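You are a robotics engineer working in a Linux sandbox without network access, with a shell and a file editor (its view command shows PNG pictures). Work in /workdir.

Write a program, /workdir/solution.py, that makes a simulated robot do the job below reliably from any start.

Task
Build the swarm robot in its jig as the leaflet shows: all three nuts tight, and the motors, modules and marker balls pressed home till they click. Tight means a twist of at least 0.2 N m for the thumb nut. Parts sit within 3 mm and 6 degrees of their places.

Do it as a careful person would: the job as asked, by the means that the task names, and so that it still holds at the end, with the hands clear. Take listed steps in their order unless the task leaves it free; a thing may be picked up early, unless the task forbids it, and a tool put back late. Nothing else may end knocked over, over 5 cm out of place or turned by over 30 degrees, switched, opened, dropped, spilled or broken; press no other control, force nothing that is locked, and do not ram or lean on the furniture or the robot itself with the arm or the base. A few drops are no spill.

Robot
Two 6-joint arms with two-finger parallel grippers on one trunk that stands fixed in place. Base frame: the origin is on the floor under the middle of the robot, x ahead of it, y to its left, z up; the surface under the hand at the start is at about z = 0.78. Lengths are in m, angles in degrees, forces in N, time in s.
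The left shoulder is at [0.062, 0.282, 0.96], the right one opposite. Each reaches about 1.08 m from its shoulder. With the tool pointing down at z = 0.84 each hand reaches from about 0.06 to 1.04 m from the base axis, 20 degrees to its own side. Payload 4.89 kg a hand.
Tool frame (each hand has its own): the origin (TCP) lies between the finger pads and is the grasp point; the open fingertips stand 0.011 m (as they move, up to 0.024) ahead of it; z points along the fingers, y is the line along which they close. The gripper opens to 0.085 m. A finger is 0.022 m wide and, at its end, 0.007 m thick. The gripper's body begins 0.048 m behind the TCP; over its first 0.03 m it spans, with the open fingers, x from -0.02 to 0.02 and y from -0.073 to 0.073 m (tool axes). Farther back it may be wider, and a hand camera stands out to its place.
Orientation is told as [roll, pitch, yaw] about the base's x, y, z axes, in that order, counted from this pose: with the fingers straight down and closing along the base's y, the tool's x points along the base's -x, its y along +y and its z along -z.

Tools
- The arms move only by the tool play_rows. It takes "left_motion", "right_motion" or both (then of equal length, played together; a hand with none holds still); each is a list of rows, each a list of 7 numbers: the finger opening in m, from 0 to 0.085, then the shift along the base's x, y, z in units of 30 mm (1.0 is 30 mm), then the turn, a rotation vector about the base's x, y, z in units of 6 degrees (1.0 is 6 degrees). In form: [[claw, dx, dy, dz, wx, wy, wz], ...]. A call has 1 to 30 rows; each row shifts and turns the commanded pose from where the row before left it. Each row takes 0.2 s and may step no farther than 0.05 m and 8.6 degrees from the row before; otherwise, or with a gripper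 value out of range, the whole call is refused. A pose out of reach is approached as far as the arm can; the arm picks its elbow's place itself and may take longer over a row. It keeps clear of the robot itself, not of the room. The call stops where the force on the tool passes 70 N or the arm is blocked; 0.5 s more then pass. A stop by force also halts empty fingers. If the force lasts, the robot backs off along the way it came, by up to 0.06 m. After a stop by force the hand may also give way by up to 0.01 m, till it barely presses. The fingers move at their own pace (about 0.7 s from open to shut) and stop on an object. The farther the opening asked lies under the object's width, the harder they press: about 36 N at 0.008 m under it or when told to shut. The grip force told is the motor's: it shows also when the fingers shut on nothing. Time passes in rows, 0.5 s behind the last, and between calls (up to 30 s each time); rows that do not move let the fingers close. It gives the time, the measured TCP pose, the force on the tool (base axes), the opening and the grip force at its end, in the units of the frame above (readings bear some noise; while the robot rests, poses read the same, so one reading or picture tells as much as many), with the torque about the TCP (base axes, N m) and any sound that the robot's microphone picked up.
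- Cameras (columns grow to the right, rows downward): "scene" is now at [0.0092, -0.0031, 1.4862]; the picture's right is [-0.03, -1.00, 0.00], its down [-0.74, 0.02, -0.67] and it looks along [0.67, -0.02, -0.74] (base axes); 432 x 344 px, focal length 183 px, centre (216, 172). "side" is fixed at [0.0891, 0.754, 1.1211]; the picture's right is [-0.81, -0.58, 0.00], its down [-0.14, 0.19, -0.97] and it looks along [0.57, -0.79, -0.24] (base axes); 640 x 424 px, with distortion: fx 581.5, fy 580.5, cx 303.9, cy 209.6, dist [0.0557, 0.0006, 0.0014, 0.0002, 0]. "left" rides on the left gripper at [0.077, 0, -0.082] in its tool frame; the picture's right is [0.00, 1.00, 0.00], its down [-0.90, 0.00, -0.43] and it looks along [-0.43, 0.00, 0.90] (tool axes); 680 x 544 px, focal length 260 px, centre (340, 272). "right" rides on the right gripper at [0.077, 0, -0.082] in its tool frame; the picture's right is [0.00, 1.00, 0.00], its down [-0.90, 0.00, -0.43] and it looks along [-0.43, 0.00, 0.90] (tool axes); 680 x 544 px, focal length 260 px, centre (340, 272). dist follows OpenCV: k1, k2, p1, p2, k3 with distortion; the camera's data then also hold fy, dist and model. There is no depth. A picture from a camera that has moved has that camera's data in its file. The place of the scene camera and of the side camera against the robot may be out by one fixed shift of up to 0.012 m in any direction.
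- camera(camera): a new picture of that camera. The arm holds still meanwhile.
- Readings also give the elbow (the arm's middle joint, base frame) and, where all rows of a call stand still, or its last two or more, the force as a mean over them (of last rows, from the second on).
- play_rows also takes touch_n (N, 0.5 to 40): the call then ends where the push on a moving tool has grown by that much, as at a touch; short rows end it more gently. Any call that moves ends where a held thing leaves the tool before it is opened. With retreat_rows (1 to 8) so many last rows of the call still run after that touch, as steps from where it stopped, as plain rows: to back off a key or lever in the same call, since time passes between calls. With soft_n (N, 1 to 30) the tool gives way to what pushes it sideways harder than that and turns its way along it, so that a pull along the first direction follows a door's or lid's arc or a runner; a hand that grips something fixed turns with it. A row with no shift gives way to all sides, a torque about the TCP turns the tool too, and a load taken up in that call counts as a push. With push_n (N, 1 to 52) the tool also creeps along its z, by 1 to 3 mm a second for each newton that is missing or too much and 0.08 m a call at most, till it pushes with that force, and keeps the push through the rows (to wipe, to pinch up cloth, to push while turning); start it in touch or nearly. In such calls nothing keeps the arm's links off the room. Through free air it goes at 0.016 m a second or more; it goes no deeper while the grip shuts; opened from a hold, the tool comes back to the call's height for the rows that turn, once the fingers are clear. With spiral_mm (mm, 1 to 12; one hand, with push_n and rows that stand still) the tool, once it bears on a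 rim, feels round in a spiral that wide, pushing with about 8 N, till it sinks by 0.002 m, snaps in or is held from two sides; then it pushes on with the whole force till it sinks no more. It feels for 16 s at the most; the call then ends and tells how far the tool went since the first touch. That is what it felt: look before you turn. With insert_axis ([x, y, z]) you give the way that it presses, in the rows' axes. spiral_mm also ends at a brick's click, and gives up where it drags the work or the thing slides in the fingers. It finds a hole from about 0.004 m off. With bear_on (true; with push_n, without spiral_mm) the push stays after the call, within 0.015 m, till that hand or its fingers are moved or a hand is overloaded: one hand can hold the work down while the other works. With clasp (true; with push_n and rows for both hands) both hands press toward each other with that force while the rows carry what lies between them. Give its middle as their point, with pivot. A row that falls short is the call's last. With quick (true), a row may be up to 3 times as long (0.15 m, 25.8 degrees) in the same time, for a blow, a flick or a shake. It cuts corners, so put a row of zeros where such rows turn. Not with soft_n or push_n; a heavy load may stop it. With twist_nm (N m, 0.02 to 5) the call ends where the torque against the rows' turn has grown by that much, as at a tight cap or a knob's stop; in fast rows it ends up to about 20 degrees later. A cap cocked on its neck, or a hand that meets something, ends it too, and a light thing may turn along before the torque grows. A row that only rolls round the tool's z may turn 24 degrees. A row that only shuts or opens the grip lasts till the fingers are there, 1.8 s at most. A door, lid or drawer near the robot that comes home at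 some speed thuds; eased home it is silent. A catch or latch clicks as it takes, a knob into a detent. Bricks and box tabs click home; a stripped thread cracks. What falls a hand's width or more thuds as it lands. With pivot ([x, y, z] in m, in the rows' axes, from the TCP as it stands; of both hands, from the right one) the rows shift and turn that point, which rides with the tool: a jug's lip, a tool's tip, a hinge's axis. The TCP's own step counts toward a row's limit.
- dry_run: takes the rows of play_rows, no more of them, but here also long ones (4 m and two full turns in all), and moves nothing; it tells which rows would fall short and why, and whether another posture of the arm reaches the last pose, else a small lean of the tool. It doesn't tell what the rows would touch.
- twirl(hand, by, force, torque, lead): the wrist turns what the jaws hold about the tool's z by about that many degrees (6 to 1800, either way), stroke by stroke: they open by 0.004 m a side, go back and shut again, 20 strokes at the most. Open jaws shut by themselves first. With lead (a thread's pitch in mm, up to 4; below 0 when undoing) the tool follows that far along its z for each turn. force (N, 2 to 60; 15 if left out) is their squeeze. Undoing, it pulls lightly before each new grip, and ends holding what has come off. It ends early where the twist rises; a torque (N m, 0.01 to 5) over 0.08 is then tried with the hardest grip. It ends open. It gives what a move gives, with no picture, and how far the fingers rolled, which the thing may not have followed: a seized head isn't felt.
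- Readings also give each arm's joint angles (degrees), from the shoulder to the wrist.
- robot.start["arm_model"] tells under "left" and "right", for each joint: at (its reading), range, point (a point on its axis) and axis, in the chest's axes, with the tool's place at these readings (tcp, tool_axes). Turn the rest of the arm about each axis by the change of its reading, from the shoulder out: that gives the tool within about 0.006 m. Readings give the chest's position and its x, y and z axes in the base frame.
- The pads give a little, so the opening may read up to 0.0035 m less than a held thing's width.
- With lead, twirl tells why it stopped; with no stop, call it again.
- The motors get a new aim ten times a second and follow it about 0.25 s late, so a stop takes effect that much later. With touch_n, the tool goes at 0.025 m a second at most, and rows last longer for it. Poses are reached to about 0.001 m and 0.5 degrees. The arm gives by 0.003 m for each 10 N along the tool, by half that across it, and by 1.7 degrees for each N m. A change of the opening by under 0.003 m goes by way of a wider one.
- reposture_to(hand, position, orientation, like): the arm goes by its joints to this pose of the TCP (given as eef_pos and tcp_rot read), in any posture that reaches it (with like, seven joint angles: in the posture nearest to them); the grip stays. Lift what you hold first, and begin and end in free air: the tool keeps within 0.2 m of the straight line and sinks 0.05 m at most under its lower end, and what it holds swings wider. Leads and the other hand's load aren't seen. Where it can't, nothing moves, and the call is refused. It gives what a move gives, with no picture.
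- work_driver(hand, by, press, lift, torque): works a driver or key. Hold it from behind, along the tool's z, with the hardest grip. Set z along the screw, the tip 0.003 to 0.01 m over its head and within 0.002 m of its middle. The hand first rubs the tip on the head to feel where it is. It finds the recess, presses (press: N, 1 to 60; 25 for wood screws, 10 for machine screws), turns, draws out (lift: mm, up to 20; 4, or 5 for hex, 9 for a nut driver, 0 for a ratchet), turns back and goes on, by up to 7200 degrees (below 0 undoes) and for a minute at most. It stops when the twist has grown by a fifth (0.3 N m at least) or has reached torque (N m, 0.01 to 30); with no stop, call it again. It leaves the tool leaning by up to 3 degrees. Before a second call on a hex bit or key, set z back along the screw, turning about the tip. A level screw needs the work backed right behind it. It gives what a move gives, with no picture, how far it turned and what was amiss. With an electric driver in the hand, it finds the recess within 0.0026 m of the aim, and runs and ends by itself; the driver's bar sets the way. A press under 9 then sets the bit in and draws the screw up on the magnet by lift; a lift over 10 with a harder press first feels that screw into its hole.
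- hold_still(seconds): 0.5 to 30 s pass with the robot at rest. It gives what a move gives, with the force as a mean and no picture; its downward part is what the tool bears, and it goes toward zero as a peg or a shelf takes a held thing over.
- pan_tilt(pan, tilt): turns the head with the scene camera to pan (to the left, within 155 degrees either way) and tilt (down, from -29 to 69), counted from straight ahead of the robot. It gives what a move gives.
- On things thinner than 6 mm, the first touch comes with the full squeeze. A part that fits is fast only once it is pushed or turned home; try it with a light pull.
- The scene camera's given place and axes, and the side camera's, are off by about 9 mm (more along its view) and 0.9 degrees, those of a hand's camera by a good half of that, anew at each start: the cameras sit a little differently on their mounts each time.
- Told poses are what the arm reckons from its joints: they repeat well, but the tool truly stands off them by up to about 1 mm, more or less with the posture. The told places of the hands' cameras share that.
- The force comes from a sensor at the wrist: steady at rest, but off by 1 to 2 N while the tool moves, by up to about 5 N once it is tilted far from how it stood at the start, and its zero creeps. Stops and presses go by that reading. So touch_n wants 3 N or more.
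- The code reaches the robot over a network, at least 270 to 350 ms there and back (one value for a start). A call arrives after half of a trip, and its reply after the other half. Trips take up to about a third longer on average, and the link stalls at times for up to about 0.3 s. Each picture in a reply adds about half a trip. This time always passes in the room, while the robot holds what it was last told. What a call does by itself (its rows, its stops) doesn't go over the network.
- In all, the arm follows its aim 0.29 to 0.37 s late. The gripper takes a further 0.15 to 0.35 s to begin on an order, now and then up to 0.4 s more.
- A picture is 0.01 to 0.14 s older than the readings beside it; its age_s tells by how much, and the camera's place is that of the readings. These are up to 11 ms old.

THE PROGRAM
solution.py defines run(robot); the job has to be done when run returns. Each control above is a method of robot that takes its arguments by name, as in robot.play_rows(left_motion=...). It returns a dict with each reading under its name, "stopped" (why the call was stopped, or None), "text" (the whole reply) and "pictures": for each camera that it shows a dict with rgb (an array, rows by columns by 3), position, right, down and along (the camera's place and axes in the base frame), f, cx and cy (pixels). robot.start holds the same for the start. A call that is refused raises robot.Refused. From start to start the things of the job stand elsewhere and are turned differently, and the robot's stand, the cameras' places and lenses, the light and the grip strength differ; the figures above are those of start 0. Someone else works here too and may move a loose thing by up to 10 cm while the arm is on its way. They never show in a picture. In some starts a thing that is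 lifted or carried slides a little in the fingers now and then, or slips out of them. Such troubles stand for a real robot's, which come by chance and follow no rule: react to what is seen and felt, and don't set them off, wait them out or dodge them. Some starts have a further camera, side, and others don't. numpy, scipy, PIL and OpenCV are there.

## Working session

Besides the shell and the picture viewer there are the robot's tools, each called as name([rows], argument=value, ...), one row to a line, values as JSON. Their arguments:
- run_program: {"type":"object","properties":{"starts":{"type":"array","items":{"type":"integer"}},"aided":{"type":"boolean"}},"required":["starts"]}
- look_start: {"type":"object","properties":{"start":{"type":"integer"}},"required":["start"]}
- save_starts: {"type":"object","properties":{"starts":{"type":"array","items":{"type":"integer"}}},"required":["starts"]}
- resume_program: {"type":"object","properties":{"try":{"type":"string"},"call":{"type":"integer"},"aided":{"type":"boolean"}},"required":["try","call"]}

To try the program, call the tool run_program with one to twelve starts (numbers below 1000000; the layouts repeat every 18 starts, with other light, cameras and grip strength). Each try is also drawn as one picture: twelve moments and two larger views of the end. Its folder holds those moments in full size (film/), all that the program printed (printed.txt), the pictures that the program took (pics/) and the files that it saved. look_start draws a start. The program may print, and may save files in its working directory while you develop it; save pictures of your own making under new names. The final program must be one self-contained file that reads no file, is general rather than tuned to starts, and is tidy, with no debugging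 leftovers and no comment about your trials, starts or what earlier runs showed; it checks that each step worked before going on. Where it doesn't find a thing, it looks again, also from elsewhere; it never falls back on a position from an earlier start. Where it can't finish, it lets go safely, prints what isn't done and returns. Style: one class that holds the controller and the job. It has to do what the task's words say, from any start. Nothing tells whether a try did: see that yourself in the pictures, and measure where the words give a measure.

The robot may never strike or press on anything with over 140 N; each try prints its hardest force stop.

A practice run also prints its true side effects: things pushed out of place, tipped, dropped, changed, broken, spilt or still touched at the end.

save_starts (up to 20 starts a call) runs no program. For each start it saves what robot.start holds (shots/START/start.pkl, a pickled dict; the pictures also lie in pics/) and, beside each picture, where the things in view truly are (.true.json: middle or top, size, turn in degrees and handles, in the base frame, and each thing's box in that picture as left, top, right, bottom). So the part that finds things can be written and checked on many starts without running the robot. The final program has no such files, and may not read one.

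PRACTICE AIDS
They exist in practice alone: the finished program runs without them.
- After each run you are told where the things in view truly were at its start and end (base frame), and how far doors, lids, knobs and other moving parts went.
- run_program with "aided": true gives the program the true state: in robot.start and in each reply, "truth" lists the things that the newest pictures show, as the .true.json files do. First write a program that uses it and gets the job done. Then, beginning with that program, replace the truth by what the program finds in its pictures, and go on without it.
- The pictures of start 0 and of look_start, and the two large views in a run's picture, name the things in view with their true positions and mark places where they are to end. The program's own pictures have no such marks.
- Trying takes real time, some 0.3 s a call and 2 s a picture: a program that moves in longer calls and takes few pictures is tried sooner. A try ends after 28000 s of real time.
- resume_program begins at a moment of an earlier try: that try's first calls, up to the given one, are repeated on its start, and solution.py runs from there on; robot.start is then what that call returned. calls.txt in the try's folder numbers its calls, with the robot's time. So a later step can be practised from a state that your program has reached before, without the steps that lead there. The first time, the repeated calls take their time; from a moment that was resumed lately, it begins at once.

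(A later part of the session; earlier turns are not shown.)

```bash
cd /workdir
cat dev/src/00_head.py dev/src/10_geometry.py dev/src/20_kit.py dev/src/30_arm.py
```

```text
"""Builds the swarm robot in its jig, step by step as the leaflet shows.

Lengths are in mm and angles in degrees, and poses are 4 x 4 matrices; metres
appear only where the robot is spoken to. Everything is found with the hand
cameras, by fitting solid models of the kit's parts to their pictures.
"""
import contextlib
import functools
import itertools
import operator
from types import SimpleNamespace as Record

import cv2
import numpy as np
from numpy.linalg import inv, norm
from scipy.optimize import least_squares
from scipy.spatial import ConvexHull
from scipy.spatial.distance import cdist
from scipy.spatial.transform import Rotation

cv2.setNumThreads(1)


# ---------------------------------------------------------------- geometry

UP = np.array([0.0, 0.0, 1.0])
FINGERS_DOWN = np.diag([-1.0, 1.0, -1.0, 1.0])


def shift(x=0.0, y=0.0, z=0.0):
    pose = np.eye(4)
    pose[:3, 3] = x, y, z
    return pose


def turn(x=0.0, y=0.0, z=0.0):
    """The pose that turns by this rotation vector."""
    pose = np.eye(4)
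    pose[:3, :3] = cv2.Rodrigues(np.radians([x, y, z]))[0]
    return pose


def place(pose, points):
    return np.asarray(points, float) @ pose[:3, :3].T + pose[:3, 3]


def moved_to(pose, position):
    pose = pose.copy()
    pose[:3, 3] = position
    return pose


def unit(vectors):
    return vectors / np.maximum(norm(vectors, axis=-1, keepdims=True), 1e-12)


def angle(a, b):
    return np.degrees(np.arccos(np.clip(unit(a) @ unit(b), -1, 1)))


def swing(a, b):
    """The shortest rotation vector that takes direction a to direction b."""
    return unit(np.cross(a, b)) * angle(a, b)


def tilt(pose):
    return angle(pose[:3, 2], UP)


def heading(vector):
    return np.degrees(np.arctan2(vector[1], vector[0]))


def wrapped(degrees):
    return (degrees + 180) % 360 - 180


def step_between(a, b):
    """The shift and the rotation vector, in base axes, from pose a to pose b."""
    return b[:3, 3] - a[:3, 3], Rotation.from_matrix(b[:3, :3] @ a[:3, :3].T).as_rotvec(degrees=True)


def distance(a, b):
    return norm(a[:3, 3] - b[:3, 3])


def directions(count):
    """Unit vectors spread evenly over the sphere."""
    z = (np.arange(count) + 0.5) / count * 2 - 1
    around = np.arange(count) * np.pi * (3 - np.sqrt(5))
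    return np.c_[np.sqrt(1 - z * z) * np.cos(around), np.sqrt(1 - z * z) * np.sin(around), z]


def solid(colour, *point_sets):
    """The convex solid that spans these points."""
    points = np.concatenate(point_sets)
    return Record(colour=colour, points=points, planes=np.unique(ConvexHull(points).equations.round(5), axis=0))


def box(centre, size, rounding=0.0):
    corners = np.array(list(itertools.product((-1, 1), repeat=3)))
    bulge = unit(np.array(list(itertools.product((0.0, 1.0), repeat=3))[1:])) if rounding else np.zeros((1, 3))
    return (centre + corners[:, None] * (np.array(size) / 2 + rounding * (bulge - 1))).reshape(-1, 3)


def cylinder(diameter, low, high, at=(0, 0), sides=24):
    around = np.arange(sides) * 2 * np.pi / sides
    ring = np.array(at) + diameter / 2 * np.c_[np.cos(around), np.sin(around)]
    return np.concatenate([np.c_[ring, np.full(sides, z)] for z in (low, high)])


def wheel(diameter, low, high):
    """A cylinder along x."""
    return cylinder(diameter, low, high, sides=32)[:, [2, 0, 1]]


def box_surface(low, high, spacing):
    """Points that cover the faces of a box."""
    axes = [np.linspace(a, b, int(np.ceil(abs(b - a) / spacing)) + 1) for a, b in zip(low, high)]
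    points = np.stack(np.meshgrid(*axes), -1).reshape(-1, 3)
    return points[(np.isclose(points, low) | np.isclose(points, high)).any(1)]



def surface(block, spacing):
    """Points that cover the faces of a solid."""
    low, high = block.points.min(0), block.points.max(0)
    middle = (low + high) / 2
    spokes = box_surface(low, high, spacing) - middle
    overshoot = spokes @ block.planes[:, :3].T / -(block.planes @ (*middle, 1))
    return middle + spokes / overshoot.max(1, keepdims=True)


# ---------------------------------------------------------------- the kit
# The frames of the jig and of the chassis lie on the table, under the middle of the
# chassis; the board's lies in the middle of its upper face. A loose part's z points
# up once it is fitted, and its first solid is the one that it is recognised by.

STUDS = np.array([(62.0, 50.0), (62.0, -50.0), (-62.0, 0.0)])
POSTS = ((68, 0, 26), (-62, 52, 20), (-62, -52, 32))
CORNERS = tuple(itertools.product((-1, 1), repeat=2))
MAT_TOP, PLATE_TOP, STUD_TOP = 9.0, 25.0, 73.0
BOARD_AT_REST = shift(0, -185, 21.3)
BOARD_FITTED = 63.4
HEAT_SINK_TOP = np.array([8.0, 0.0, 20.0])
THREAD_LENGTH, THREAD_PITCH = 6.0, 1.0

MAT = [solid("mat", box((0, 0, MAT_TOP / 2), (260, 800, MAT_TOP)))]
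FIXTURES = [
    *(solid("black", box((x * 75.5, y * 59, 17.7), (24.5, 25, 17.4))) for x, y in CORNERS),
    *(solid("black", box((75, y, 15), (18, 40, 12))) for y in (215, -345)),
    *(solid("black", box((x, y, 13), (17, 31.5, 8))) for x, y in ((-60, 345), (-75, -360))),
    *(solid("black", box((x, -185, 14), (8, 104, 10))) for x in (-35, 35)),
    *(solid("steel", cylinder(4.5, MAT_TOP, 19.5, (0, y), 8)) for y in (150, 210, 270)),
    *(solid("steel", cylinder(3, MAT_TOP, 13.5, at, 8)) for at in ((0, -300), (0, -360), (-75, -300))),
]
CHASSIS = [
    solid("orange", *(cylinder(15.8, 21.5, PLATE_TOP, (x * 72, y * 56), 16) for x, y in CORNERS)),
    solid("red", box((-22, 36.7, 28.6), (26.6, 51, 7.2))),
    solid("blue", box((-22, -36.7, 28.6), (26.6, 51, 7.2))),
    solid("orange", box((33, 0, 27.8), (40.4, 79.6, 5.6))),
    *(solid("steel", cylinder(5.8, PLATE_TOP, STUD_TOP - 2, at, 12), cylinder(3.5, PLATE_TOP, STUD_TOP - 0.4, at, 12))
      for at in STUDS),
]
BOARD = [
    solid("board", box((0, 0, -0.15), (155.8, 123.6, 0.3))),
    solid("steel", box((8, 0, 10), (25.9, 25.9, 20))),
    solid("purple", box((0, 42, 4), (12.8, 25.7, 8))),
    solid("yellow", box((0, -42, 4), (12.8, 25.7, 8))),
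    *(solid("black", cylinder(7.9, 0, top, (x, y), 12)) for x, y, top in POSTS),
    *(solid("steel", cylinder(4, top, top + 5.8, (x, y), 8)) for x, y, top in POSTS),
    *(solid("yellow", cylinder(15, 0, 0.1, at)) for at in STUDS),
]
BATTERY = [solid("lime", box((0, -11.3, 10), (71.6, 11.2, 2.4), 1)),
           solid("black", box((0, 0, 0), (71.8, 33.8, 22), 3))]
SPACER = [solid("steel", cylinder(14, -17.3, 17.3), cylinder(12.6, -18, 18)),
          solid("black", cylinder(7.1, 18, 18.1, sides=16)), solid("black", cylinder(7.1, -18.1, -18, sides=16))]
NUT = [solid("brass", cylinder(25.4, -4.5, 4.5, sides=32)), solid("brass", cylinder(13, -8.7, -4.5)),
       solid("black", cylinder(7.2, 4.5, 4.6, sides=16)), solid("black", cylinder(6.8, -8.8, -8.7, sides=16))]
BALL = [solid("grey", 9.5 * directions(150)), solid("black", cylinder(13, -16.5, -6))]
LEAFLET_LEAN, LEAFLET_WIDTH = turn(y=29.7), 420
LEAFLET = [solid("paper", box((x / 2 + 97, 0, x * 0.88 + 9), (200 - x, LEAFLET_WIDTH + 10, x * 1.76 + 18)))
           for x in range(0, 145, 5)]


def motor(colour):
    return [solid(colour, box((0, 0, 0), (23.8, 19.8, 19.8), 1)), solid("steel", box((-20.5, 0, 0), (17, 19, 19), 3)),
            solid("black", box((-30.6, 0, 0), (2.4, 19.5, 19.5))),
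            solid("black", wheel(44, 24.5, 31.5), wheel(41, 23, 33)),
            solid(colour, wheel(32, 22.7, 23)), solid(colour, wheel(32, 33, 33.3))]


def module(colour):
    return [solid(colour, box((0, 0, 0), (23.8, 12.8, 21.9), 1)), solid("brass", box((0, 0, -14), (17.5, 5, 6)))]


def spun(attitude, step, through=360):
    """The attitude, turned about the vertical in steps."""
    return [turn(z=yaw) @ attitude for yaw in range(0, through, step)]


def kind_of(name, solids, rests, holds, widths, entry, spins=(0,), flips=(0,), fastening=None):
    """A kind of part.

    rests: the attitudes in which it may be found lying; it is put down in the first.
    holds: points of which the pads must cover one; the first, when it goes to its seat.
    widths: its width for each yaw of the grip.
    entry: how far it goes down from where it meets its seat.
    spins, flips: the turns about its z and its x that make no difference to it.
    """
    cover = np.concatenate([surface(block, 2.5) for block in solids])
    return Record(name=name, solids=solids, rests=rests, holds=holds, widths=widths, entry=entry, spins=spins,
                  flips=flips, fastening=fastening, cover=cover, radius=norm(cover, axis=1).max(), standoff=0)


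def by_its_wheel(kind, roll):
    """A motor as it is taken by the rim of its wheel, to be laid flat again, rolled over by so much."""
    return changed(kind, holds=[(28, 0, 0)], widths={90: 10, 270: 10}, standoff=21,
                   rests=[kind.rests[0] @ turn(x=roll)])


def step_of(name, base, pose):
    return Record(kind=KINDS[name], base=base, pose=pose)


UPRIGHT = np.eye(4)
ALL_ROUND, QUARTERS = range(0, 360, 15), (0, 90, 180, 270)
MOTOR_RESTS = spun(turn(y=-12), 15) + spun(turn(y=90), 30, 90)
BATTERY_RESTS = spun(UPRIGHT, 10) + spun(turn(x=90), 15) + spun(turn(x=-90), 15)
MODULE_RESTS = spun(UPRIGHT, 20, 180) + spun(turn(y=90), 20) + spun(turn(x=90), 20) + spun(turn(x=180), 20, 180)
NUT_RESTS = [UPRIGHT, turn(x=180)] + spun(turn(y=20), 45) + spun(turn(y=42), 45) + spun(turn(y=90), 30)
BATTERY_HOLDS = [(0, 0, 4), (0, 0, -5), (18, 0, 0), (-18, 0, 0), (0, 9, 0), (0, -9, 0)]
MODULE_HOLDS = [(0, 0, 1), (0, 0, -7), (7, 0, 4), (-7, 0, 4), (0, 3, 4), (0, -3, 4)]
KINDS = {kind.name: kind for kind in (
    kind_of("circuit board", BOARD, [UPRIGHT], [(8, 0, 14.5)], dict.fromkeys(QUARTERS, 26), 12),
    *(kind_of(f"{colour} motor", motor(colour), MOTOR_RESTS, [(-2, 0, 7)], {0: 20, 180: 20}, 6,
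              flips=QUARTERS, fastening="click") for colour in ("red", "blue")),
    kind_of("battery", BATTERY, BATTERY_RESTS, BATTERY_HOLDS, {0: 34, 90: 72, 180: 34, 270: 72}, 5),
    *(kind_of(name, module(colour), MODULE_RESTS, MODULE_HOLDS, {0: 13, 90: 24, 180: 13, 270: 24}, 6, (0, 180),
              fastening="click") for name, colour in (("radio module", "purple"), ("sensor module", "yellow"))),
    kind_of("thumb nut", NUT, NUT_RESTS, [(0, 0, 1.5), (0, 0, -3)], dict.fromkeys(ALL_ROUND, 25), 10, ALL_ROUND,
            fastening="thread"),
    kind_of("marker ball", BALL, [UPRIGHT] + spun(turn(y=80), 30), [(0, 0, -1)], dict.fromkeys(ALL_ROUND, 19), 6,
            ALL_ROUND, fastening="click"),
    kind_of("spacer", SPACER, [UPRIGHT] + spun(turn(y=90), 15, 180), [(0, 0, 8), (0, 0, 14)],
            dict.fromkeys(ALL_ROUND, 14), 48, ALL_ROUND, flips=(0, 180)),
)}

# The leaflet's steps: which part goes on what, and where.
LOWER_DECK = [
    step_of("red motor", "chassis", shift(-22, 46.6, 36) @ turn(z=90)),
    step_of("blue motor", "chassis", shift(-22, -46.6, 36) @ turn(z=-90)),
    step_of("battery", "chassis", shift(33, 0, 36.5) @ turn(z=-90)),
    *(step_of("spacer", "chassis", shift(x, y, 43)) for x, y in STUDS),
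]
UPPER_DECK = [
    step_of("circuit board", "chassis", shift(z=BOARD_FITTED)),
    *(step_of("thumb nut", "chassis", shift(x, y, BOARD_FITTED + 8.6)) for x, y in STUDS),
    step_of("radio module", "board", shift(0, 42, 18.8) @ turn(z=90)),
    step_of("sensor module", "board", shift(0, -42, 18.8) @ turn(z=90)),
    *(step_of("marker ball", "board", shift(x, y, top + 16.8)) for x, y, top in POSTS),
]
STEPS = LOWER_DECK + UPPER_DECK

# ---------------------------------------------------------------- arm and gripper

HANDS = ("left", "right")
WIDE_OPEN, FINGER_WIDTH = 85.0, 22.0
LENS = np.array([76.9, 0.0, -81.45])
ROW_TURN = 8.0

# Where on the pads a held point may lie: the cost of it, how far off their middle, and how far from their tips.
PAD_PLACES = [(aside ** 2 / 4 + 2 * (6 - depth) ** 2, aside, depth)
              for aside in (0, -3, 3, -6, 6, -8.5, 8.5) for depth in (6, 4.5, 3, 1.5)]


def other(hand):
    return HANDS[1 - HANDS.index(hand)]


def fingertip(opening):
    """How far the fingertips stand ahead of the TCP at this opening."""
    return np.interp(opening, (20, 35, 50, 65, 75, 85), (24.2, 23.1, 21.1, 18.0, 15.0, 11.2))


def gripper_boxes(opening):
    """Boxes (low corner, high corner) in the tool frame round the fingers, and round the rest of the gripper."""
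    edge, half, tip = FINGER_WIDTH / 2, opening / 2, fingertip(opening)
    fingers, body = [], [((-42, -55, -150), (42, 55, -78)), ((40, -26, -125), (108, 26, -68)),
                         ((-20, -66, -80), (20, 66, tip - 60))]
    for side in (-1, 1):
        fingers += [((-edge, side * half, tip - 18), (edge, side * (half + 7.5), tip)),
                    ((-edge, side * half, tip - 38), (edge, side * (half + 14), tip - 18))]
        body.append(((-19, side * half, tip - 62), (19, side * (half + 32), tip - 38)))
    return fingers, body


@functools.lru_cache(maxsize=32)
def gripper_points(opening):
    """Points that cover the fingers closely, and the rest of the gripper coarsely."""
    return [np.concatenate([box_surface(low, high, spacing) for low, high in boxes])
            for boxes, spacing in zip(gripper_boxes(opening), (3, 10))]


def arm_from(model, chest):
    """The main measures of an arm, from the joints that the robot tells."""
    joint = (np.array(model["point"]) + chest) * 1000
    across, forward = np.array(model["axis"][1]), unit(np.array(model["axis"][5]))
    upper, fore = (norm(np.cross(joint[b] - joint[a], across)) for a, b in ((1, 3), (3, 4)))
    tcp = (np.array(model["tcp"]) + chest) * 1000
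    return Record(base=joint[0], side=(joint[5] - joint[0]) @ across, span=upper + fore,
                  link=abs((joint[6] - joint[5]) @ forward), hand=norm(np.cross(tcp - joint[5], forward)))


def posture(arm, pose):
    """How the arm stands with its tool at this pose."""
    x, y, z, position = pose[:3].T
    wrist = position - arm.hand * z
    bearing = heading(wrist - arm.base) - np.degrees(np.arcsin(arm.side / max(norm((wrist - arm.base)[:2]), 200)))
    across = turn(z=bearing)[:3, 1]
    forward = unit(np.cross(z, across))
    knee = wrist - arm.link * forward
    forearm_end = knee - arm.side * across
    return Record(bearing=bearing, roll=heading([-x @ forward, -y @ forward]), bend=angle(z, across),
                  slack=arm.span - norm(forearm_end - arm.base),
                  joints=np.array([wrist + 70 * z, wrist, wrist - 40 * z, knee, forearm_end]))


def in_reach(arm, stance, slack):
    """Whether the arm can stand so with some slack to spare, and clear of its own base, the trunk and the other arm."""
    wrist, crossing = stance.joints[1], -np.sign(arm.base[1]) * stance.joints[:, 1]
    return (slack < stance.slack < arm.span - 170 and abs(stance.roll) < 165 and 34 < stance.bend < 146
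            and norm((wrist - arm.base)[:2]) > 290 and wrist[0] > 230 and crossing.max() < 240)


def path_between(arm, start, goal, step, step_turn):
    """Poses from start to goal; the wrist rolls the way that keeps it off its end stop."""
    ends = []
    for pose in (start, goal):
        lean = swing(-UP, pose[:3, 2])
        stance = posture(arm, pose)
        about = stance.bearing + stance.roll
        yaw = about + wrapped(heading((turn(*-lean) @ pose @ FINGERS_DOWN)[:3, 0]) - about)
        ends.append(np.r_[pose[:3, 3], lean, yaw])
    change = ends[1] - ends[0]
    count = int(np.ceil(max(norm(change[:3]) / step, norm(change[3:]) / step_turn, 1)))
    return [shift(*at[:3]) @ turn(*at[3:6]) @ turn(z=at[6]) @ FINGERS_DOWN for at in np.linspace(*ends, count + 1)]
```

```bash
cd /workdir && cat dev/src/40_pictures.py dev/src/50_fitting.py
```

```text
# ---------------------------------------------------------------- pictures


def view_from(picture):
    """A picture with the pose and the lens of its camera, and a mask of what the gripper leaves clear."""
    pose = shift(*np.asarray(picture["position"]) * 1000)
    pose[:3, :3] = Rotation.from_matrix(np.c_[picture["right"], picture["down"], picture["along"]]).as_matrix()
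    rgb = np.ascontiguousarray(picture["rgb"], np.uint8)
    return Record(rgb=rgb, pose=pose, f=picture["f"], centre=np.array([picture["cx"], picture["cy"]]) - 0.5,
                  clear=np.ones(rgb.shape[:2], np.uint8), gain=np.ones(3, np.float32))


def changed(record, **fields):
    return Record(**{**vars(record), **fields})


def project(view, points):
    local = (np.asarray(points, float) - view.pose[:3, 3]) @ view.pose[:3, :3]
    return view.centre + view.f * local[..., :2] / np.maximum(local[..., 2:], 1.0)


def sample(image, pixels, how=cv2.INTER_LINEAR):
    """The image at a row or a grid of pixels; zero outside it."""
    grid = np.clip(pixels, -9, 9999).astype(np.float32)
    return cv2.remap(image, grid, None, how) if grid.ndim == 3 else cv2.remap(image, grid[None], None, how)[0]


def plane_grid(frame, half_x, half_y, step):
    """A grid of points in the xy plane of a frame."""
    x, y = np.meshgrid(np.arange(-half_x, half_x + step / 2, step), np.arange(-half_y, half_y + step / 2, step),
                       indexing="ij")
    return place(frame, np.stack([x, y, np.zeros_like(x)], -1))


def paint(image, pixels, value):
    outline = cv2.convexHull(np.clip(pixels * 8, -1e5, 1e5).round().astype(np.int32))
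    cv2.fillConvexPoly(image, outline, value, shift=3)


def ring_likeness(view, centre, reach, step):
    """How much each point of a level grid round the centre looks like one of the board's gold rings."""
    radius = norm(plane_grid(np.eye(4), 10, 10, step), axis=-1)
    ring = cv2.GaussianBlur(np.select([radius < 4, radius < 7.5], [-0.4, 1.0]).astype(np.float32), (0, 0), 0.6 / step)
    red = sample(view.rgb, project(view, plane_grid(shift(*centre), reach + 10, reach + 10, step)), cv2.INTER_CUBIC)
    match = cv2.matchTemplate(red[..., 0].astype(np.float32), ring, cv2.TM_CCOEFF_NORMED)
    points = plane_grid(shift(*centre), reach, reach, step)
    clear = cv2.erode(view.clear, np.ones((25, 25), np.uint8), borderValue=0)
    return points, np.clip(match, 0, 1) * sample(clear, project(view, points))


def find_rings(view, board, reach, yaws):
    """The board's pose as one picture shows it, and the pixel of each ring that is seen well."""
    points, match = ring_likeness(view, board[:3, 3], reach + 85, 1.0)
    match = cv2.blur(cv2.dilate(match ** 2, np.ones((7, 7), np.uint8)), (5, 5))
    best = 0.0
    for turned in [turn(z=heading(board[:3, 0]) + yaw) for yaw in yaws]:
        corners = (STUDS @ turned[:2, :2].T).round().astype(int) + 85
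        total = sum(match[i:i + 2 * reach + 1, j:j + 2 * reach + 1] for i, j in corners)
        i, j = np.unravel_index(total.argmax(), total.shape)
        if total[i, j] > best:
            best, board = total[i, j], moved_to(turned, points[i + 85, j + 85])
    rings = {}
    for number, at in enumerate(STUDS):
        points, match = ring_likeness(view, place(board, (*at, 0)), 7, 0.25)
        if match.max() > 0.72:
            weight = np.clip(match - match.max() + 0.03, 0, None)
            rings[number] = project(view, np.tensordot(weight, points, 2) / weight.sum(dtype=float))
    return board, rings


def solve_mount(sightings, board, height_known=False):
    """How a hand camera really sits, and where the board is, from its rings as seen from several sides."""
    def poses(x):
        return shift(*x[:3]) @ turn(*x[3:6]), board @ shift(*x[6:9]) @ turn(*x[9:])

    def misfit(x):
        mount, pose = poses(x)
        errors = [project(changed(view, pose=view.pose @ mount), place(pose, (*STUDS[number], 0))) - pixel
                  for view, rings in sightings for number, pixel in rings.items()]
        return np.concatenate(errors + [x[:3] * 0.01, x[3:6] * 0.2, x[8:11] * (5 * height_known, 1, 1)])

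    result = least_squares(misfit, np.zeros(12), loss="soft_l1", f_scale=0.3)
    return *poses(result.x), np.median(np.abs(result.fun))



def mask_gripper(view, tool, opening):
    fingers, body = gripper_boxes(opening)
    for low, high in fingers + body[2:]:
        points = place(tool, box_surface(low, high, 20))
        paint(view.clear, project(view, points[place(inv(view.pose), points)[:, 2] > 15]), 0)
    view.clear = cv2.erode(view.clear, np.ones((7, 7), np.uint8), borderValue=0)


def white_balance(rgb):
    """Gains that take the colour cast out of a picture whose surroundings are mostly grey."""
    pixels = rgb[(rgb.min(2) > 30) & (rgb.max(2) < 245)].astype(np.float32)
    return np.median(pixels[:, 1:2] / pixels, axis=0)


def burnt_share(rgb):
    return (np.asarray(rgb).min(2) > 250).mean()

# ---------------------------------------------------------------- fitting models to pictures

# Hue, leeway of the hue, and least saturation of the colours that tell parts apart.
HUES = {"red": (357, 12, 0.3), "orange": (20, 12, 0.3), "brass": (46, 14, 0.3), "yellow": (49, 14, 0.3),
        "lime": (130, 25, 0.3), "board": (138, 25, 0.3), "blue": (214, 20, 0.55), "purple": (266, 22, 0.25)}
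SURE, LIKELY, DOUBTFUL = 0.48, 0.37, 0.3
FIXED = 0.001
FIRST = operator.itemgetter(0)


def share_of(colour, rgb):
    """How far each pixel has this colour, from 0 to 1."""
    hue, saturation, value = np.moveaxis(cv2.cvtColor(rgb.astype(np.float32), cv2.COLOR_RGB2HSV), -1, 0)
    middle, leeway, least = HUES[colour]
    return (np.clip(2 - np.abs(wrapped(hue - middle)) / leeway * 1.5, 0, 1)
            * np.clip((saturation * value / (value + 10) - least) / 0.16 + 0.5, 0, 1))


def hidden_by(block, points, eye):
    """Which points a solid hides from the eye."""
    start = points @ block.planes[:, :3].T + block.planes[:, 3] + 0.02
    rate = (eye - points) @ block.planes[:, :3].T + 1e-9
    crossing = -start / rate
    return np.where(rate < 0, crossing, 0).max(1).clip(0) < np.where(rate > 0, crossing, 1).min(1)


def outline(solids, pose, view, spacing):
    """Points along the outlines that a view shows of the solids, with their outward normals.

    Solids without a colour, at the end of the list, only hide the others.
    """
    eye = place(inv(pose), view.pose[:3, 3])
    points, normals, owners = [], [], []
    for number, block in enumerate(solids):
        if block.colour is None:
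            break
        hull = cv2.convexHull(project(view, place(pose, block.points)).astype(np.float32), returnPoints=False)[:, 0]
        corners = block.points[hull]
        sides = np.roll(corners, -1, 0) - corners
        across = np.cross(sides, unit(corners - eye))
        lengths = norm(across, axis=1) + 1e-9
        along = np.arange(min(spacing, lengths.sum()) / 2, lengths.sum(), spacing)
        side = np.searchsorted(lengths.cumsum(), along)
        points.append(corners[side] + sides[side] * (1 + (along - lengths.cumsum()[side]) / lengths[side])[:, None])
        normals.append(unit(across)[side])
        owners.append(np.full(len(side), number))
    points, normals, owners = map(np.concatenate, (points, normals, owners))
    hidden = np.any([hidden_by(block, points, eye) & (owners != n) for n, block in enumerate(solids)], axis=0)
    points = place(pose, points)
    seen = ~hidden & (sample(view.clear, project(view, points), cv2.INTER_NEAREST) > 0)
    return Record(points=points[seen], normals=normals[seen] @ pose[:3, :3].T, owners=owners[seen])


def outlines(solids, pose, views, spacing):
    """Each view that shows anything of the solids, with their outline in it."""
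    pairs = [(view, outline(solids, pose, view, spacing)) for view in views]
    return [(view, line) for view, line in pairs if len(line.points) > 2]


def edges_near(view, line, leeway):
    """How far outside each point of an outline the nearest parallel edge lies, and how distinct it is."""
    pixel = np.median(norm(line.points - view.pose[:3, 3], axis=1)) / view.f
    steps = np.arange(-round(7.5 * leeway / pixel) - 4, round(7.5 * leeway / pixel) + 5) * pixel / 3
    pixels = project(view, line.points[:, None] + steps[:, None] * line.normals[:, None])
    profile = sample(view.rgb, pixels, cv2.INTER_CUBIC).astype(np.float32)
    slope = profile[:, 4:] - profile[:, :-4] + profile[:, 3:-1] - profile[:, 1:-3]
    traits = np.c_[line.points / 3.5, line.normals * 1.3, line.owners * 9]
    neighbours = np.exp(-0.5 * cdist(traits, traits, "sqeuclidean").clip(0, 40), dtype=np.float32)
    neighbours /= neighbours.sum(1, keepdims=True)
    shared, whole = (np.tensordot(neighbours, slope, 1) ** 2).sum(2), neighbours @ (slope ** 2).sum(2)
    peak = (shared >= np.roll(shared, 1, 1)) & (shared >= np.roll(shared, -1, 1))
    faint = (7 + 0.07 * profile[:, 2:-2].mean(2)) ** 2 + 0.05 * whole.max(1, keepdims=True)
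    distinct = peak * shared / (whole + faint)
    best = (distinct * shared ** 0.125 * np.exp(-0.5 * (steps[2:-2] / leeway) ** 2)).argmax(1)
    return steps[2:-2][best], distinct[np.arange(len(best)), best]


def fitted(solids, pose, views, leeways=(3, 2.2, 1.6, 1.2, 0.8, 0.6), freedom=(8, 8, 8, 25, 25, 25), spacing=2.0):
    """The pose, moved until the solids' outlines lie on the pictures' edges.

    `freedom` tells how far off the given pose may be, along and about the base's axes.
    """
    first = pose
    for leeway in leeways:
        stiffness = np.diag(1 / np.square(freedom))
        pull = -stiffness @ np.r_[step_between(first, pose)]
        for view, line in outlines(solids, pose, views, spacing):
            offset, distinct = edges_near(view, line, leeway)
            effect = np.c_[line.normals, np.radians(np.cross(line.points - pose[:3, 3], line.normals))]
            weight = distinct / (1 + (offset / leeway * 2) ** 2) / (2 * leeway) ** 2
            stiffness += effect.T @ (effect * weight[:, None])
            pull += effect.T @ (offset * weight)
        step = np.linalg.solve(stiffness, pull)
        pose = moved_to(turn(*step[3:]) @ pose, pose[:3, 3] + step[:3])
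    return pose


def likeness(solids, pose, views, spacing=1.5):
    """How well the pictures bear out that the solids stand at this pose, from 0 to 1.

    Their outlines must lie on edges, and the first solid must show its hue or, if it has none, a plain surface.
    """
    edges, faces, main = [np.zeros(10)], [np.zeros(1)], solids[0].colour
    for view, line in outlines(solids, pose, views, spacing):
        leeway = 0.3 + distance(pose, view.pose) / view.f * 0.5
        offset, distinct = edges_near(view, line, 2 * leeway)
        edges.append(distinct ** 1.5 * np.exp(-0.5 * (offset / leeway) ** 2))
        depths = np.array([2.0] if main in HUES else [3.0, 5.5])[:, None, None]
        inside = sample(view.rgb, project(view, line.points - depths * line.normals)) * view.gain
        if main in HUES:
            share = share_of(main, inside)[0]
        else:
            shade = np.log(inside.mean(2) + 25)
            share = np.exp(-np.abs(shade - np.roll(shade, 1, 1)).max(0) / 0.06)
        faces.append(share[line.owners == 0])
    return np.concatenate(edges).mean() * min(1.0, 0.2 + 2 * np.concatenate(faces).mean())


def edge_field(rgb):
    """For each pixel how distinct an edge it is, and the same times the cosine and sine of twice its direction."""
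    dx, dy = (cv2.Sobel(rgb, cv2.CV_32F, *order, scale=1 / 8) for order in ((1, 0), (0, 1)))
    xx, yy, xy = (dx * dx).sum(2), (dy * dy).sum(2), (dx * dy).sum(2)
    return np.dstack([xx + yy, xx - yy, 2 * xy]) / (xx + yy + (5 + 0.06 * rgb.mean(2, np.float32)) ** 2)[..., None]


def promise(colour, views, grid):
    """How much the views suggest a thing of this colour at each point; grey things show by their curved edges."""
    total, seen = np.zeros(grid.shape[:2]), 0.5
    for view in views:
        if colour in HUES:
            sign = share_of(colour, view.rgb * view.gain)
        else:
            edges = cv2.GaussianBlur(edge_field(cv2.GaussianBlur(view.rgb, (0, 0), 0.8)), (0, 0), 5)
            sign = edges[..., 0] - norm(edges[..., 1:], axis=2)
        pixels = project(view, grid)
        weight = sample(view.clear, pixels, cv2.INTER_NEAREST) * (250 / norm(grid - view.pose[:3, 3], axis=2)) ** 2
        total, seen = total + sample(sign, pixels) * weight, seen + weight
    return total / seen


def views_of(views, point, count=4):
    """The nearest views that have a point and what is round it in clear sight."""
    around = point + 8 * np.r_[np.eye(3), -np.eye(3)]
    clear = [view for view in views if sample(view.clear, project(view, around), cv2.INTER_NEAREST).all()]
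    return sorted(clear, key=lambda view: norm(view.pose[:3, 3] - point))[:count]


def close_up(view, point, radius):
    """The view from the same place, straight at a point, with one pixel for each millimetre there."""
    sight = place(inv(view.pose), point)
    pose = view.pose @ turn(*swing(UP, sight))
    pixels = project(view, plane_grid(pose @ shift(z=norm(sight)), radius, radius, 1).swapaxes(0, 1))
    return changed(view, pose=pose, f=norm(sight), centre=np.full(2, radius), rgb=sample(view.rgb, pixels),
                   clear=sample(view.clear, pixels, cv2.INTER_NEAREST))


def rough_poses(kind, views, spot, floors, count=4):
    """The resting poses near a spot, on floors of these heights, whose outlines best meet edges and colour."""
    main, views = kind.solids[0], [close_up(view, spot, round(kind.radius) + 30) for view in views]
    for view in views:
        share = share_of(main.colour, view.rgb * view.gain) if main.colour in HUES else view.clear * np.float32(0)
        field = np.dstack([edge_field(view.rgb)[..., 1:], *np.gradient(share)[::-1]]) * view.clear[..., None]
        view.field = cv2.GaussianBlur(field, (0, 0), 1.0)
    offsets = np.concatenate([plane_grid(shift(z=floor), 14, 14, 2).reshape(-1, 3) for floor in floors])
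    ranked = []
    for rest in kind.rests:
        low = shift(*(spot - place(rest, main.points.mean(0)))[:2], -place(rest, kind.cover)[:, 2].min()) @ rest
        total, points = np.zeros(len(offsets)), 1
        for view, line in outlines(kind.solids, shift(*offsets.mean(0)) @ low, views, 3.0):
            x, y = (line.normals @ view.pose[:3, :2]).T
            tinted = -3.0 * (line.owners == 0)
            pixels = project(view, line.points) + ((offsets - offsets.mean(0)) @ view.pose[:3, :2])[:, None]
            expected = np.c_[x * x - y * y, 2 * x * y, x * tinted, y * tinted].astype(np.float32)
            total, points = total + np.tensordot(sample(view.field, pixels), expected, 2), points + len(x)
        ranked.append((total.max() / points ** 0.7, shift(*offsets[total.argmax()]) @ low))
    return [pose for _, pose in sorted(ranked, key=FIRST, reverse=True)[:count]]


def board_poses(view):
    """Poses that put the board's corners, either way round, on those of a green patch in the picture."""
    green = (cv2.blur(share_of("board", view.rgb * view.gain), (3, 3)) > 0.5).astype(np.uint8)
    model = np.array([(1, 1, 0), (1, -1, 0), (-1, -1, 0), (-1, 1, 0)]) * BOARD[0].points.max(0)
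    for patch in map(cv2.convexHull, cv2.findContours(green, cv2.RETR_EXTERNAL, cv2.CHAIN_APPROX_SIMPLE)[0]):
        corners = (cv2.approxPolyDP(patch, 0.04 * cv2.arcLength(patch, True), True)[:, 0] - view.centre) / view.f
        for first in range(4 * (len(corners) == 4 and cv2.contourArea(patch) > 3000)):
            _, spin, position = cv2.solvePnP(np.roll(model, first, 0), corners, np.eye(3), None)
            yield view.pose @ shift(*position[:, 0]) @ turn(*np.degrees(spin[:, 0]))


def colour_match(solids, pose, views):
    """How well the views show each coloured solid's hue where its top would be at this pose, from 0 to 1."""
    shares = []
    for block in (block for block in solids if block.colour in HUES):
        top = block.points[block.points[:, 2] == block.points[:, 2].max()]
        points = place(pose, 0.8 * top + 0.2 * top.mean(0))
        shares.append(share_of(block.colour, np.array([sample(view.rgb, project(view, points)) * view.gain
                                                       for view in views])).mean())
    return np.mean(shares)


def leaflet_pose(views, jig):
    """Where the leaflet's foot is, from how its white border stands out against the table."""
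    sides = [(0, side * LEAFLET_WIDTH / 2, z, 0, -side * 7, 0) for side in (-1, 1) for z in (25, 50, 75, 100)]
    border = np.array(sides + [(0, y, 0, 0, 0, 7) for y in range(-180, 181, 45)])
    pairs = place(LEAFLET_LEAN, [border[:, :3] + border[:, 3:], border[:, :3] - border[:, 3:]])
    feet = plane_grid(jig @ shift(210), 72, 160, 4).reshape(-1, 3)
    shades = [np.log(cv2.blur(view.rgb, (3, 3)).mean(2, np.float32) + 10) for view in views]
    ranked = []
    for attitude in [moved_to(jig, 0) @ turn(z=yaw) for yaw in range(-24, 25, 3)]:
        total = 0.0
        for view, shade in zip(views, shades):
            inner, outer = project(view, feet[:, None] + place(attitude, pairs)[:, None])
            contrast = np.clip(sample(shade, inner) - sample(shade, outer), -0.3, 0.3)
            total = total + (contrast * sample(view.clear, inner) * sample(view.clear, outer)).sum(1)
        ranked.append((total.max(), moved_to(attitude, feet[total.argmax()])))
    sheet = solid("paper", place(LEAFLET_LEAN, box((0.5, 0, 150), (1, LEAFLET_WIDTH, 300))))
    return fitted([sheet], max(ranked, key=FIRST)[1], views, (5, 3, 2), (8, 8, FIXED, FIXED, FIXED, 5), 6.0)
```

```bash
cd /workdir && cat dev/src/60_motion.py
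```

```text
# ---------------------------------------------------------------- controller and job

BRISK, CARRYING, GENTLE = 40.0, 22.0, 8.0
MAP_CORNER, MAP_SIZE = np.array([150, -850]), (1100, 1700)
WORKSPACE = (260, 560)
SEATED = 2.3
NUT_TORQUE = 0.3
ATTEMPTS = 20


class SwarmRobotBuilder:
    """Finds the kit, and puts its parts together in the leaflet's order.

    A setback raises RuntimeError; the part is then looked for again and its step begun anew.
    """

    def __init__(self, robot):
        self.robot, self.setbacks = robot, (RuntimeError, robot.Refused)
        chest = np.array(robot.start["chest position"])
        self.arm = {hand: arm_from(robot.start["arm_model"][hand], chest) for hand in HANDS}
        self.tool, self.width, self.heard = {}, {}, ""
        self.bias = {hand: np.zeros(3) for hand in HANDS}
        self.take_in(robot.start)
        self.aim = dict(self.tool)
        self.opening = dict.fromkeys(HANDS, WIDE_OPEN)
        self.load = dict.fromkeys(HANDS)
        self.camera = {}
        for hand in HANDS:
            view = view_from(robot.start["pictures"][hand])
            self.camera[hand] = Record(lens=moved_to(inv(self.tool[hand]) @ view.pose, LENS), mount=np.eye(4),
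                                       gain=white_balance(view.rgb), burnt=burnt_share(view.rgb), offsets=[])
        self.eyes = [hand for hand in HANDS if self.camera[hand].burnt < self.camera[other(hand)].burnt + 0.15]
        self.table = 780.0
        self.jig = self.leaflet = None
        self.parts = [Record(kind=step.kind, pose=None, home=None, fast=False, rolled=False) for step in STEPS]
        self.board = next(part for part in self.parts if part.kind.solids is BOARD)
        self.chassis = Record(kind=Record(name="chassis", solids=CHASSIS), pose=None, home=True)
        self.parts.insert(0, self.chassis)
        self.terrain, self.clutter = {}, 0.0
        self.map_terrain()

    def note(self, *words, **things):  #DEV
        pass  #DEV
  #DEV
    # ------------------------------------------------------------ talking to the robot

    def take_in(self, reply):
        """Notes the readings of a reply, and tells why its call ended early ("" if it didn't)."""
        for hand in HANDS:
            pose = shift(*np.array(reply[f"{hand}_eef_pos"]) * 1000 + self.bias[hand])
            pose[:3, :3] = Rotation.from_euler("xyz", reply[f"{hand}_tcp_rot"], degrees=True).as_matrix()
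            self.tool[hand] = pose @ FINGERS_DOWN
            self.width[hand] = reply[f"{hand}_grip_width"] * 1000
        self.heard += str(reply.get("heard") or "")
        return reply["stopped"] or ("out of reach" if "out of reach" in reply["text"] else "")

    def follow(self, hand, poses, step=BRISK, opening=None, **options):
        """Moves the tool through the poses, by at most `step` a row. Tells why it stopped early, if it did."""
        if opening is not None:
            self.opening[hand] = float(np.clip(opening, 0, WIDE_OPEN))
        rows = []
        for pose in poses:
            move, spin = step_between(self.aim[hand], pose)
            count = int(np.ceil(max(norm(move) / step, norm(spin) / (ROW_TURN + 0.5), 1) - 1e-6))
            rows += [[self.opening[hand] / 1000, *map(float, move / count / 30), *map(float, spin / count / 6)]] * count
            self.aim[hand] = pose
        for first in range(0, len(rows), 30):
            stopped = self.take_in(self.robot.play_rows(**{f"{hand}_motion": rows[first:first + 30]}, **options))
            if stopped or "push_n" in options:
                self.aim[hand] = self.tool[hand]
            load = self.load[hand]
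            if load:
                load.part.pose = self.tool[hand] @ load.in_hand
                if "left the tool" in stopped or self.width[hand] < self.opening[hand] + 2:
                    self.load[hand] = None
                    load.part.pose[2, 3] = self.ground(load.part.pose[:3, 3], -3) + 10
                    raise RuntimeError("it slipped out of the fingers")
            if stopped:
                return stopped
        return ""

    def move(self, hand, poses, step=BRISK, opening=None, **options):
        """Follows poses through what should be free air. The arm may cut a corner, as long as it arrives."""
        stopped = self.follow(hand, poses, step, opening, **options)
        if stopped and (stopped != "out of reach" or distance(self.tool[hand], poses[-1]) > 3):
            raise RuntimeError(f"the {hand} arm was stopped ({stopped})")

    def stay(self, hand, rows, **options):
        return self.follow(hand, [self.aim[hand]] * rows, **options)

    def nudge(self, hand, goal):
        """Makes up the small difference between where the tool is and the goal."""
        self.move(hand, [self.aim[hand] @ inv(self.tool[hand]) @ goal] * 2, GENTLE)

    def lift(self, hand, height):
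        """Raises the tool. After a push the arm's aim lies deeper than the tool, so this may take more than one go."""
        goal = shift(z=height) @ self.tool[hand]
        for _ in range(4):
            self.aim[hand] = self.tool[hand]
            self.move(hand, [goal, goal], GENTLE)
            if distance(self.tool[hand], goal) < 2:
                break

    def lower(self, hand, depth, step):
        """Lowers the tool until it touches, by `depth` at most."""
        return self.follow(hand, [shift(z=-depth) @ self.aim[hand]], step, touch_n=4)

    def look(self, hand):
        """A view from a hand's camera, in the frame of the tool's readings and with the gripper masked out."""
        camera, view = self.camera[hand], view_from(self.robot.camera(camera=hand)["pictures"][hand])
        camera.offsets.append(place(self.tool[hand], LENS) - self.bias[hand] - view.pose[:3, 3])
        told = shift(*np.median(camera.offsets, axis=0) + self.bias[hand]) @ view.pose
        self.tool[hand] = told @ inv(camera.lens)
        if distance(self.tool[hand], self.aim[hand]) > 3:
            self.note("AIM OFF", step_between(self.aim[hand], self.tool[hand])[0])  #DEV
            self.aim[hand] = self.tool[hand]
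        view.pose, view.gain = told @ camera.mount, camera.gain
        mask_gripper(view, self.tool[hand], self.width[hand])
        self.note("picture", view=view, hand=hand)  #DEV
        return view

    # ------------------------------------------------------------ keeping clear

    def known_parts(self):
        return [part for part in self.parts if part.pose is not None]

    def loose_parts(self):
        return [part for part in self.known_parts() if not part.home]

    def map_terrain(self, without=None):
        """Maps the height of all known things but one, and notes how high a loose part may stand anywhere."""
        things = [(MAT + FIXTURES, self.jig), (LEAFLET, self.leaflet)]
        things += [(part.kind.solids, part.pose) for part in self.parts if part is not without]
        blocks = [place(pose, block.points) for solids, pose in things if pose is not None for block in solids]
        heights = np.zeros(MAP_SIZE, np.int16)
        for points in sorted(blocks, key=lambda points: points[:, 2].max()):
            paint(heights, (points[:, :2] - MAP_CORNER)[:, ::-1], round(10 * (points[:, 2].max() - self.table)))
        self.terrain = {0: heights}
        self.clutter = MAT_TOP + max((max(np.ptp(part.kind.cover[:, 2]), part.kind.radius * (part.pose is None))
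                                      for part in self.parts if not part.home), default=45)

    def ground(self, points, margin=0):
        """The height of the highest thing within the margin of each point sideways; below 0, of the lowest."""
        if margin not in self.terrain:
            shape = cv2.MORPH_ELLIPSE if abs(margin) < 10 else cv2.MORPH_RECT
            brush = cv2.getStructuringElement(shape, (2 * abs(margin) + 1,) * 2)
            self.terrain[margin] = (cv2.dilate if margin > 0 else cv2.erode)(self.terrain[0], brush)
        cells = np.clip((points[..., :2] - MAP_CORNER).round().astype(int), 0, np.array(MAP_SIZE) - 1)
        return self.table + self.terrain[margin][cells[..., 0], cells[..., 1]] / 10

    def headroom(self, points, margin):
        """By how much the points clear everything that is within the margin of them sideways."""
        return (points[:, 2] - self.ground(points, margin)).min()

    def in_sight(self, point, eye):
        """Whether nothing that is known stands between a point and the eye."""
        return self.headroom(point + np.arange(35, 130, 4)[:, None] * unit(eye - point), -5) > 0

    def reaches(self, hand, pose, slack=12.0):
        """Whether the arm gets to the pose with its wrist clear of things, and not far beyond the table's ends."""
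        stance = posture(self.arm[hand], pose)
        sideways = 0 if self.jig is None else place(inv(self.jig), [*stance.joints, pose[:3, 3]])[:, 1]
        return (in_reach(self.arm[hand], stance, slack) and np.abs(sideways).max() < WORKSPACE[1] + 130
                and self.headroom(stance.joints, 50) > 60)

    def raised_clear(self, hand, pose, openings):
        """The pose, raised as far as the hand and its load need to pass over things."""
        points = [cover[::thinning] for opening in openings
                  for cover, thinning in zip(gripper_points(round(opening)), (5, 1))]
        if self.load[hand]:
            points.append(place(self.load[hand].in_hand, self.load[hand].part.kind.cover))
        points = place(pose, np.concatenate(points))
        over_known, over_stray = self.headroom(points, 14), points[:, 2].min() - self.table - self.clutter
        return shift(z=max(0, 14 - over_known, 4 - over_stray)) @ pose

    def travel(self, hand, goal, opening=None):
        """Takes the tool over whatever stands between, no higher than that needs, and gently down to the goal."""
        step = CARRYING if self.load[hand] else BRISK
        openings = {self.width[hand], self.width[hand] if opening is None else opening}
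        path = [self.raised_clear(hand, pose, openings)
                for pose in path_between(self.arm[hand], self.aim[hand], goal, step / 4.6, ROW_TURN / 4)]
        heights = np.array([pose[2, 3] for pose in path])
        heights = np.minimum(np.maximum.accumulate(heights), np.maximum.accumulate(heights[::-1])[::-1])
        level = np.linspace(self.aim[hand][2, 3], goal[2, 3], len(path))
        needed = np.where(heights > level + 0.01, heights, 0.0)
        route = [moved_to(path[i], (*path[i][:2, 3], max(heights[i], needed[max(i - 4, 0):i + 5].max())))
                 for i in (*range(0, len(path) - 1, 4), len(path) - 1)]
        if distance(route[0], self.aim[hand]) > 1:
            self.move(hand, route[:1], CARRYING)
        self.move(hand, route[1:] + route[-1:], step, opening)
        if distance(route[-1], goal) > 0.3:
            self.move(hand, [goal, goal], 5.0, touch_n=7)

    def park(self, hand):
        """Draws a hand back to its own side, out of the other one's way."""
        goal = shift(400, self.arm[hand].base[1], self.table + 270) @ FINGERS_DOWN
        if distance(self.tool[hand], goal) > 20:
            self.travel(hand, goal, WIDE_OPEN)

    def viewpoint(self, hand, target, height, slope, lean, roll):
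        """The tool's pose for a view from so high over the target, which it shows at this slope (right, down).

        The hand leans away from its shoulder. Where it wouldn't reach, it leans more for a far target and less for a
        near one, and then draws toward the middle of its range.
        """
        arm = self.arm[hand]
        upright = posture(arm, moved_to(FINGERS_DOWN, target))
        inward = unit((arm.base * (1, 0.5, 1) + (400, 0, 0) - target) * (1, 1, 0))
        for strain in range(60):
            leaning = np.clip(lean + 4 * strain * np.sign(0.6 * arm.span - upright.slack), -20, 45)
            attitude = turn(z=upright.bearing) @ turn(y=-leaning) @ turn(z=roll) @ FINGERS_DOWN
            camera = attitude @ self.camera[hand].lens
            ray = camera[:3, :3] @ (*slope, 1)
            position = target - ray * height / max(-ray[2], 0.5) - camera[:3, 3] + 10 * max(strain - 8, 0) * inward
            pose = self.raised_clear(hand, moved_to(attitude, position), [WIDE_OPEN])
            if self.reaches(hand, pose, 20):
                return pose
        return None

    def look_from(self, hand, viewpoint):
        if viewpoint is None:
            raise RuntimeError("no viewpoint is within reach")
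        self.park(other(hand))
        self.travel(hand, viewpoint, WIDE_OPEN)
        return self.look(hand)

    def look_at(self, hand, target, height, slope, lean=10.0, roll=0.0):
        return self.look_from(hand, self.viewpoint(hand, target, height, slope, lean, roll))
```

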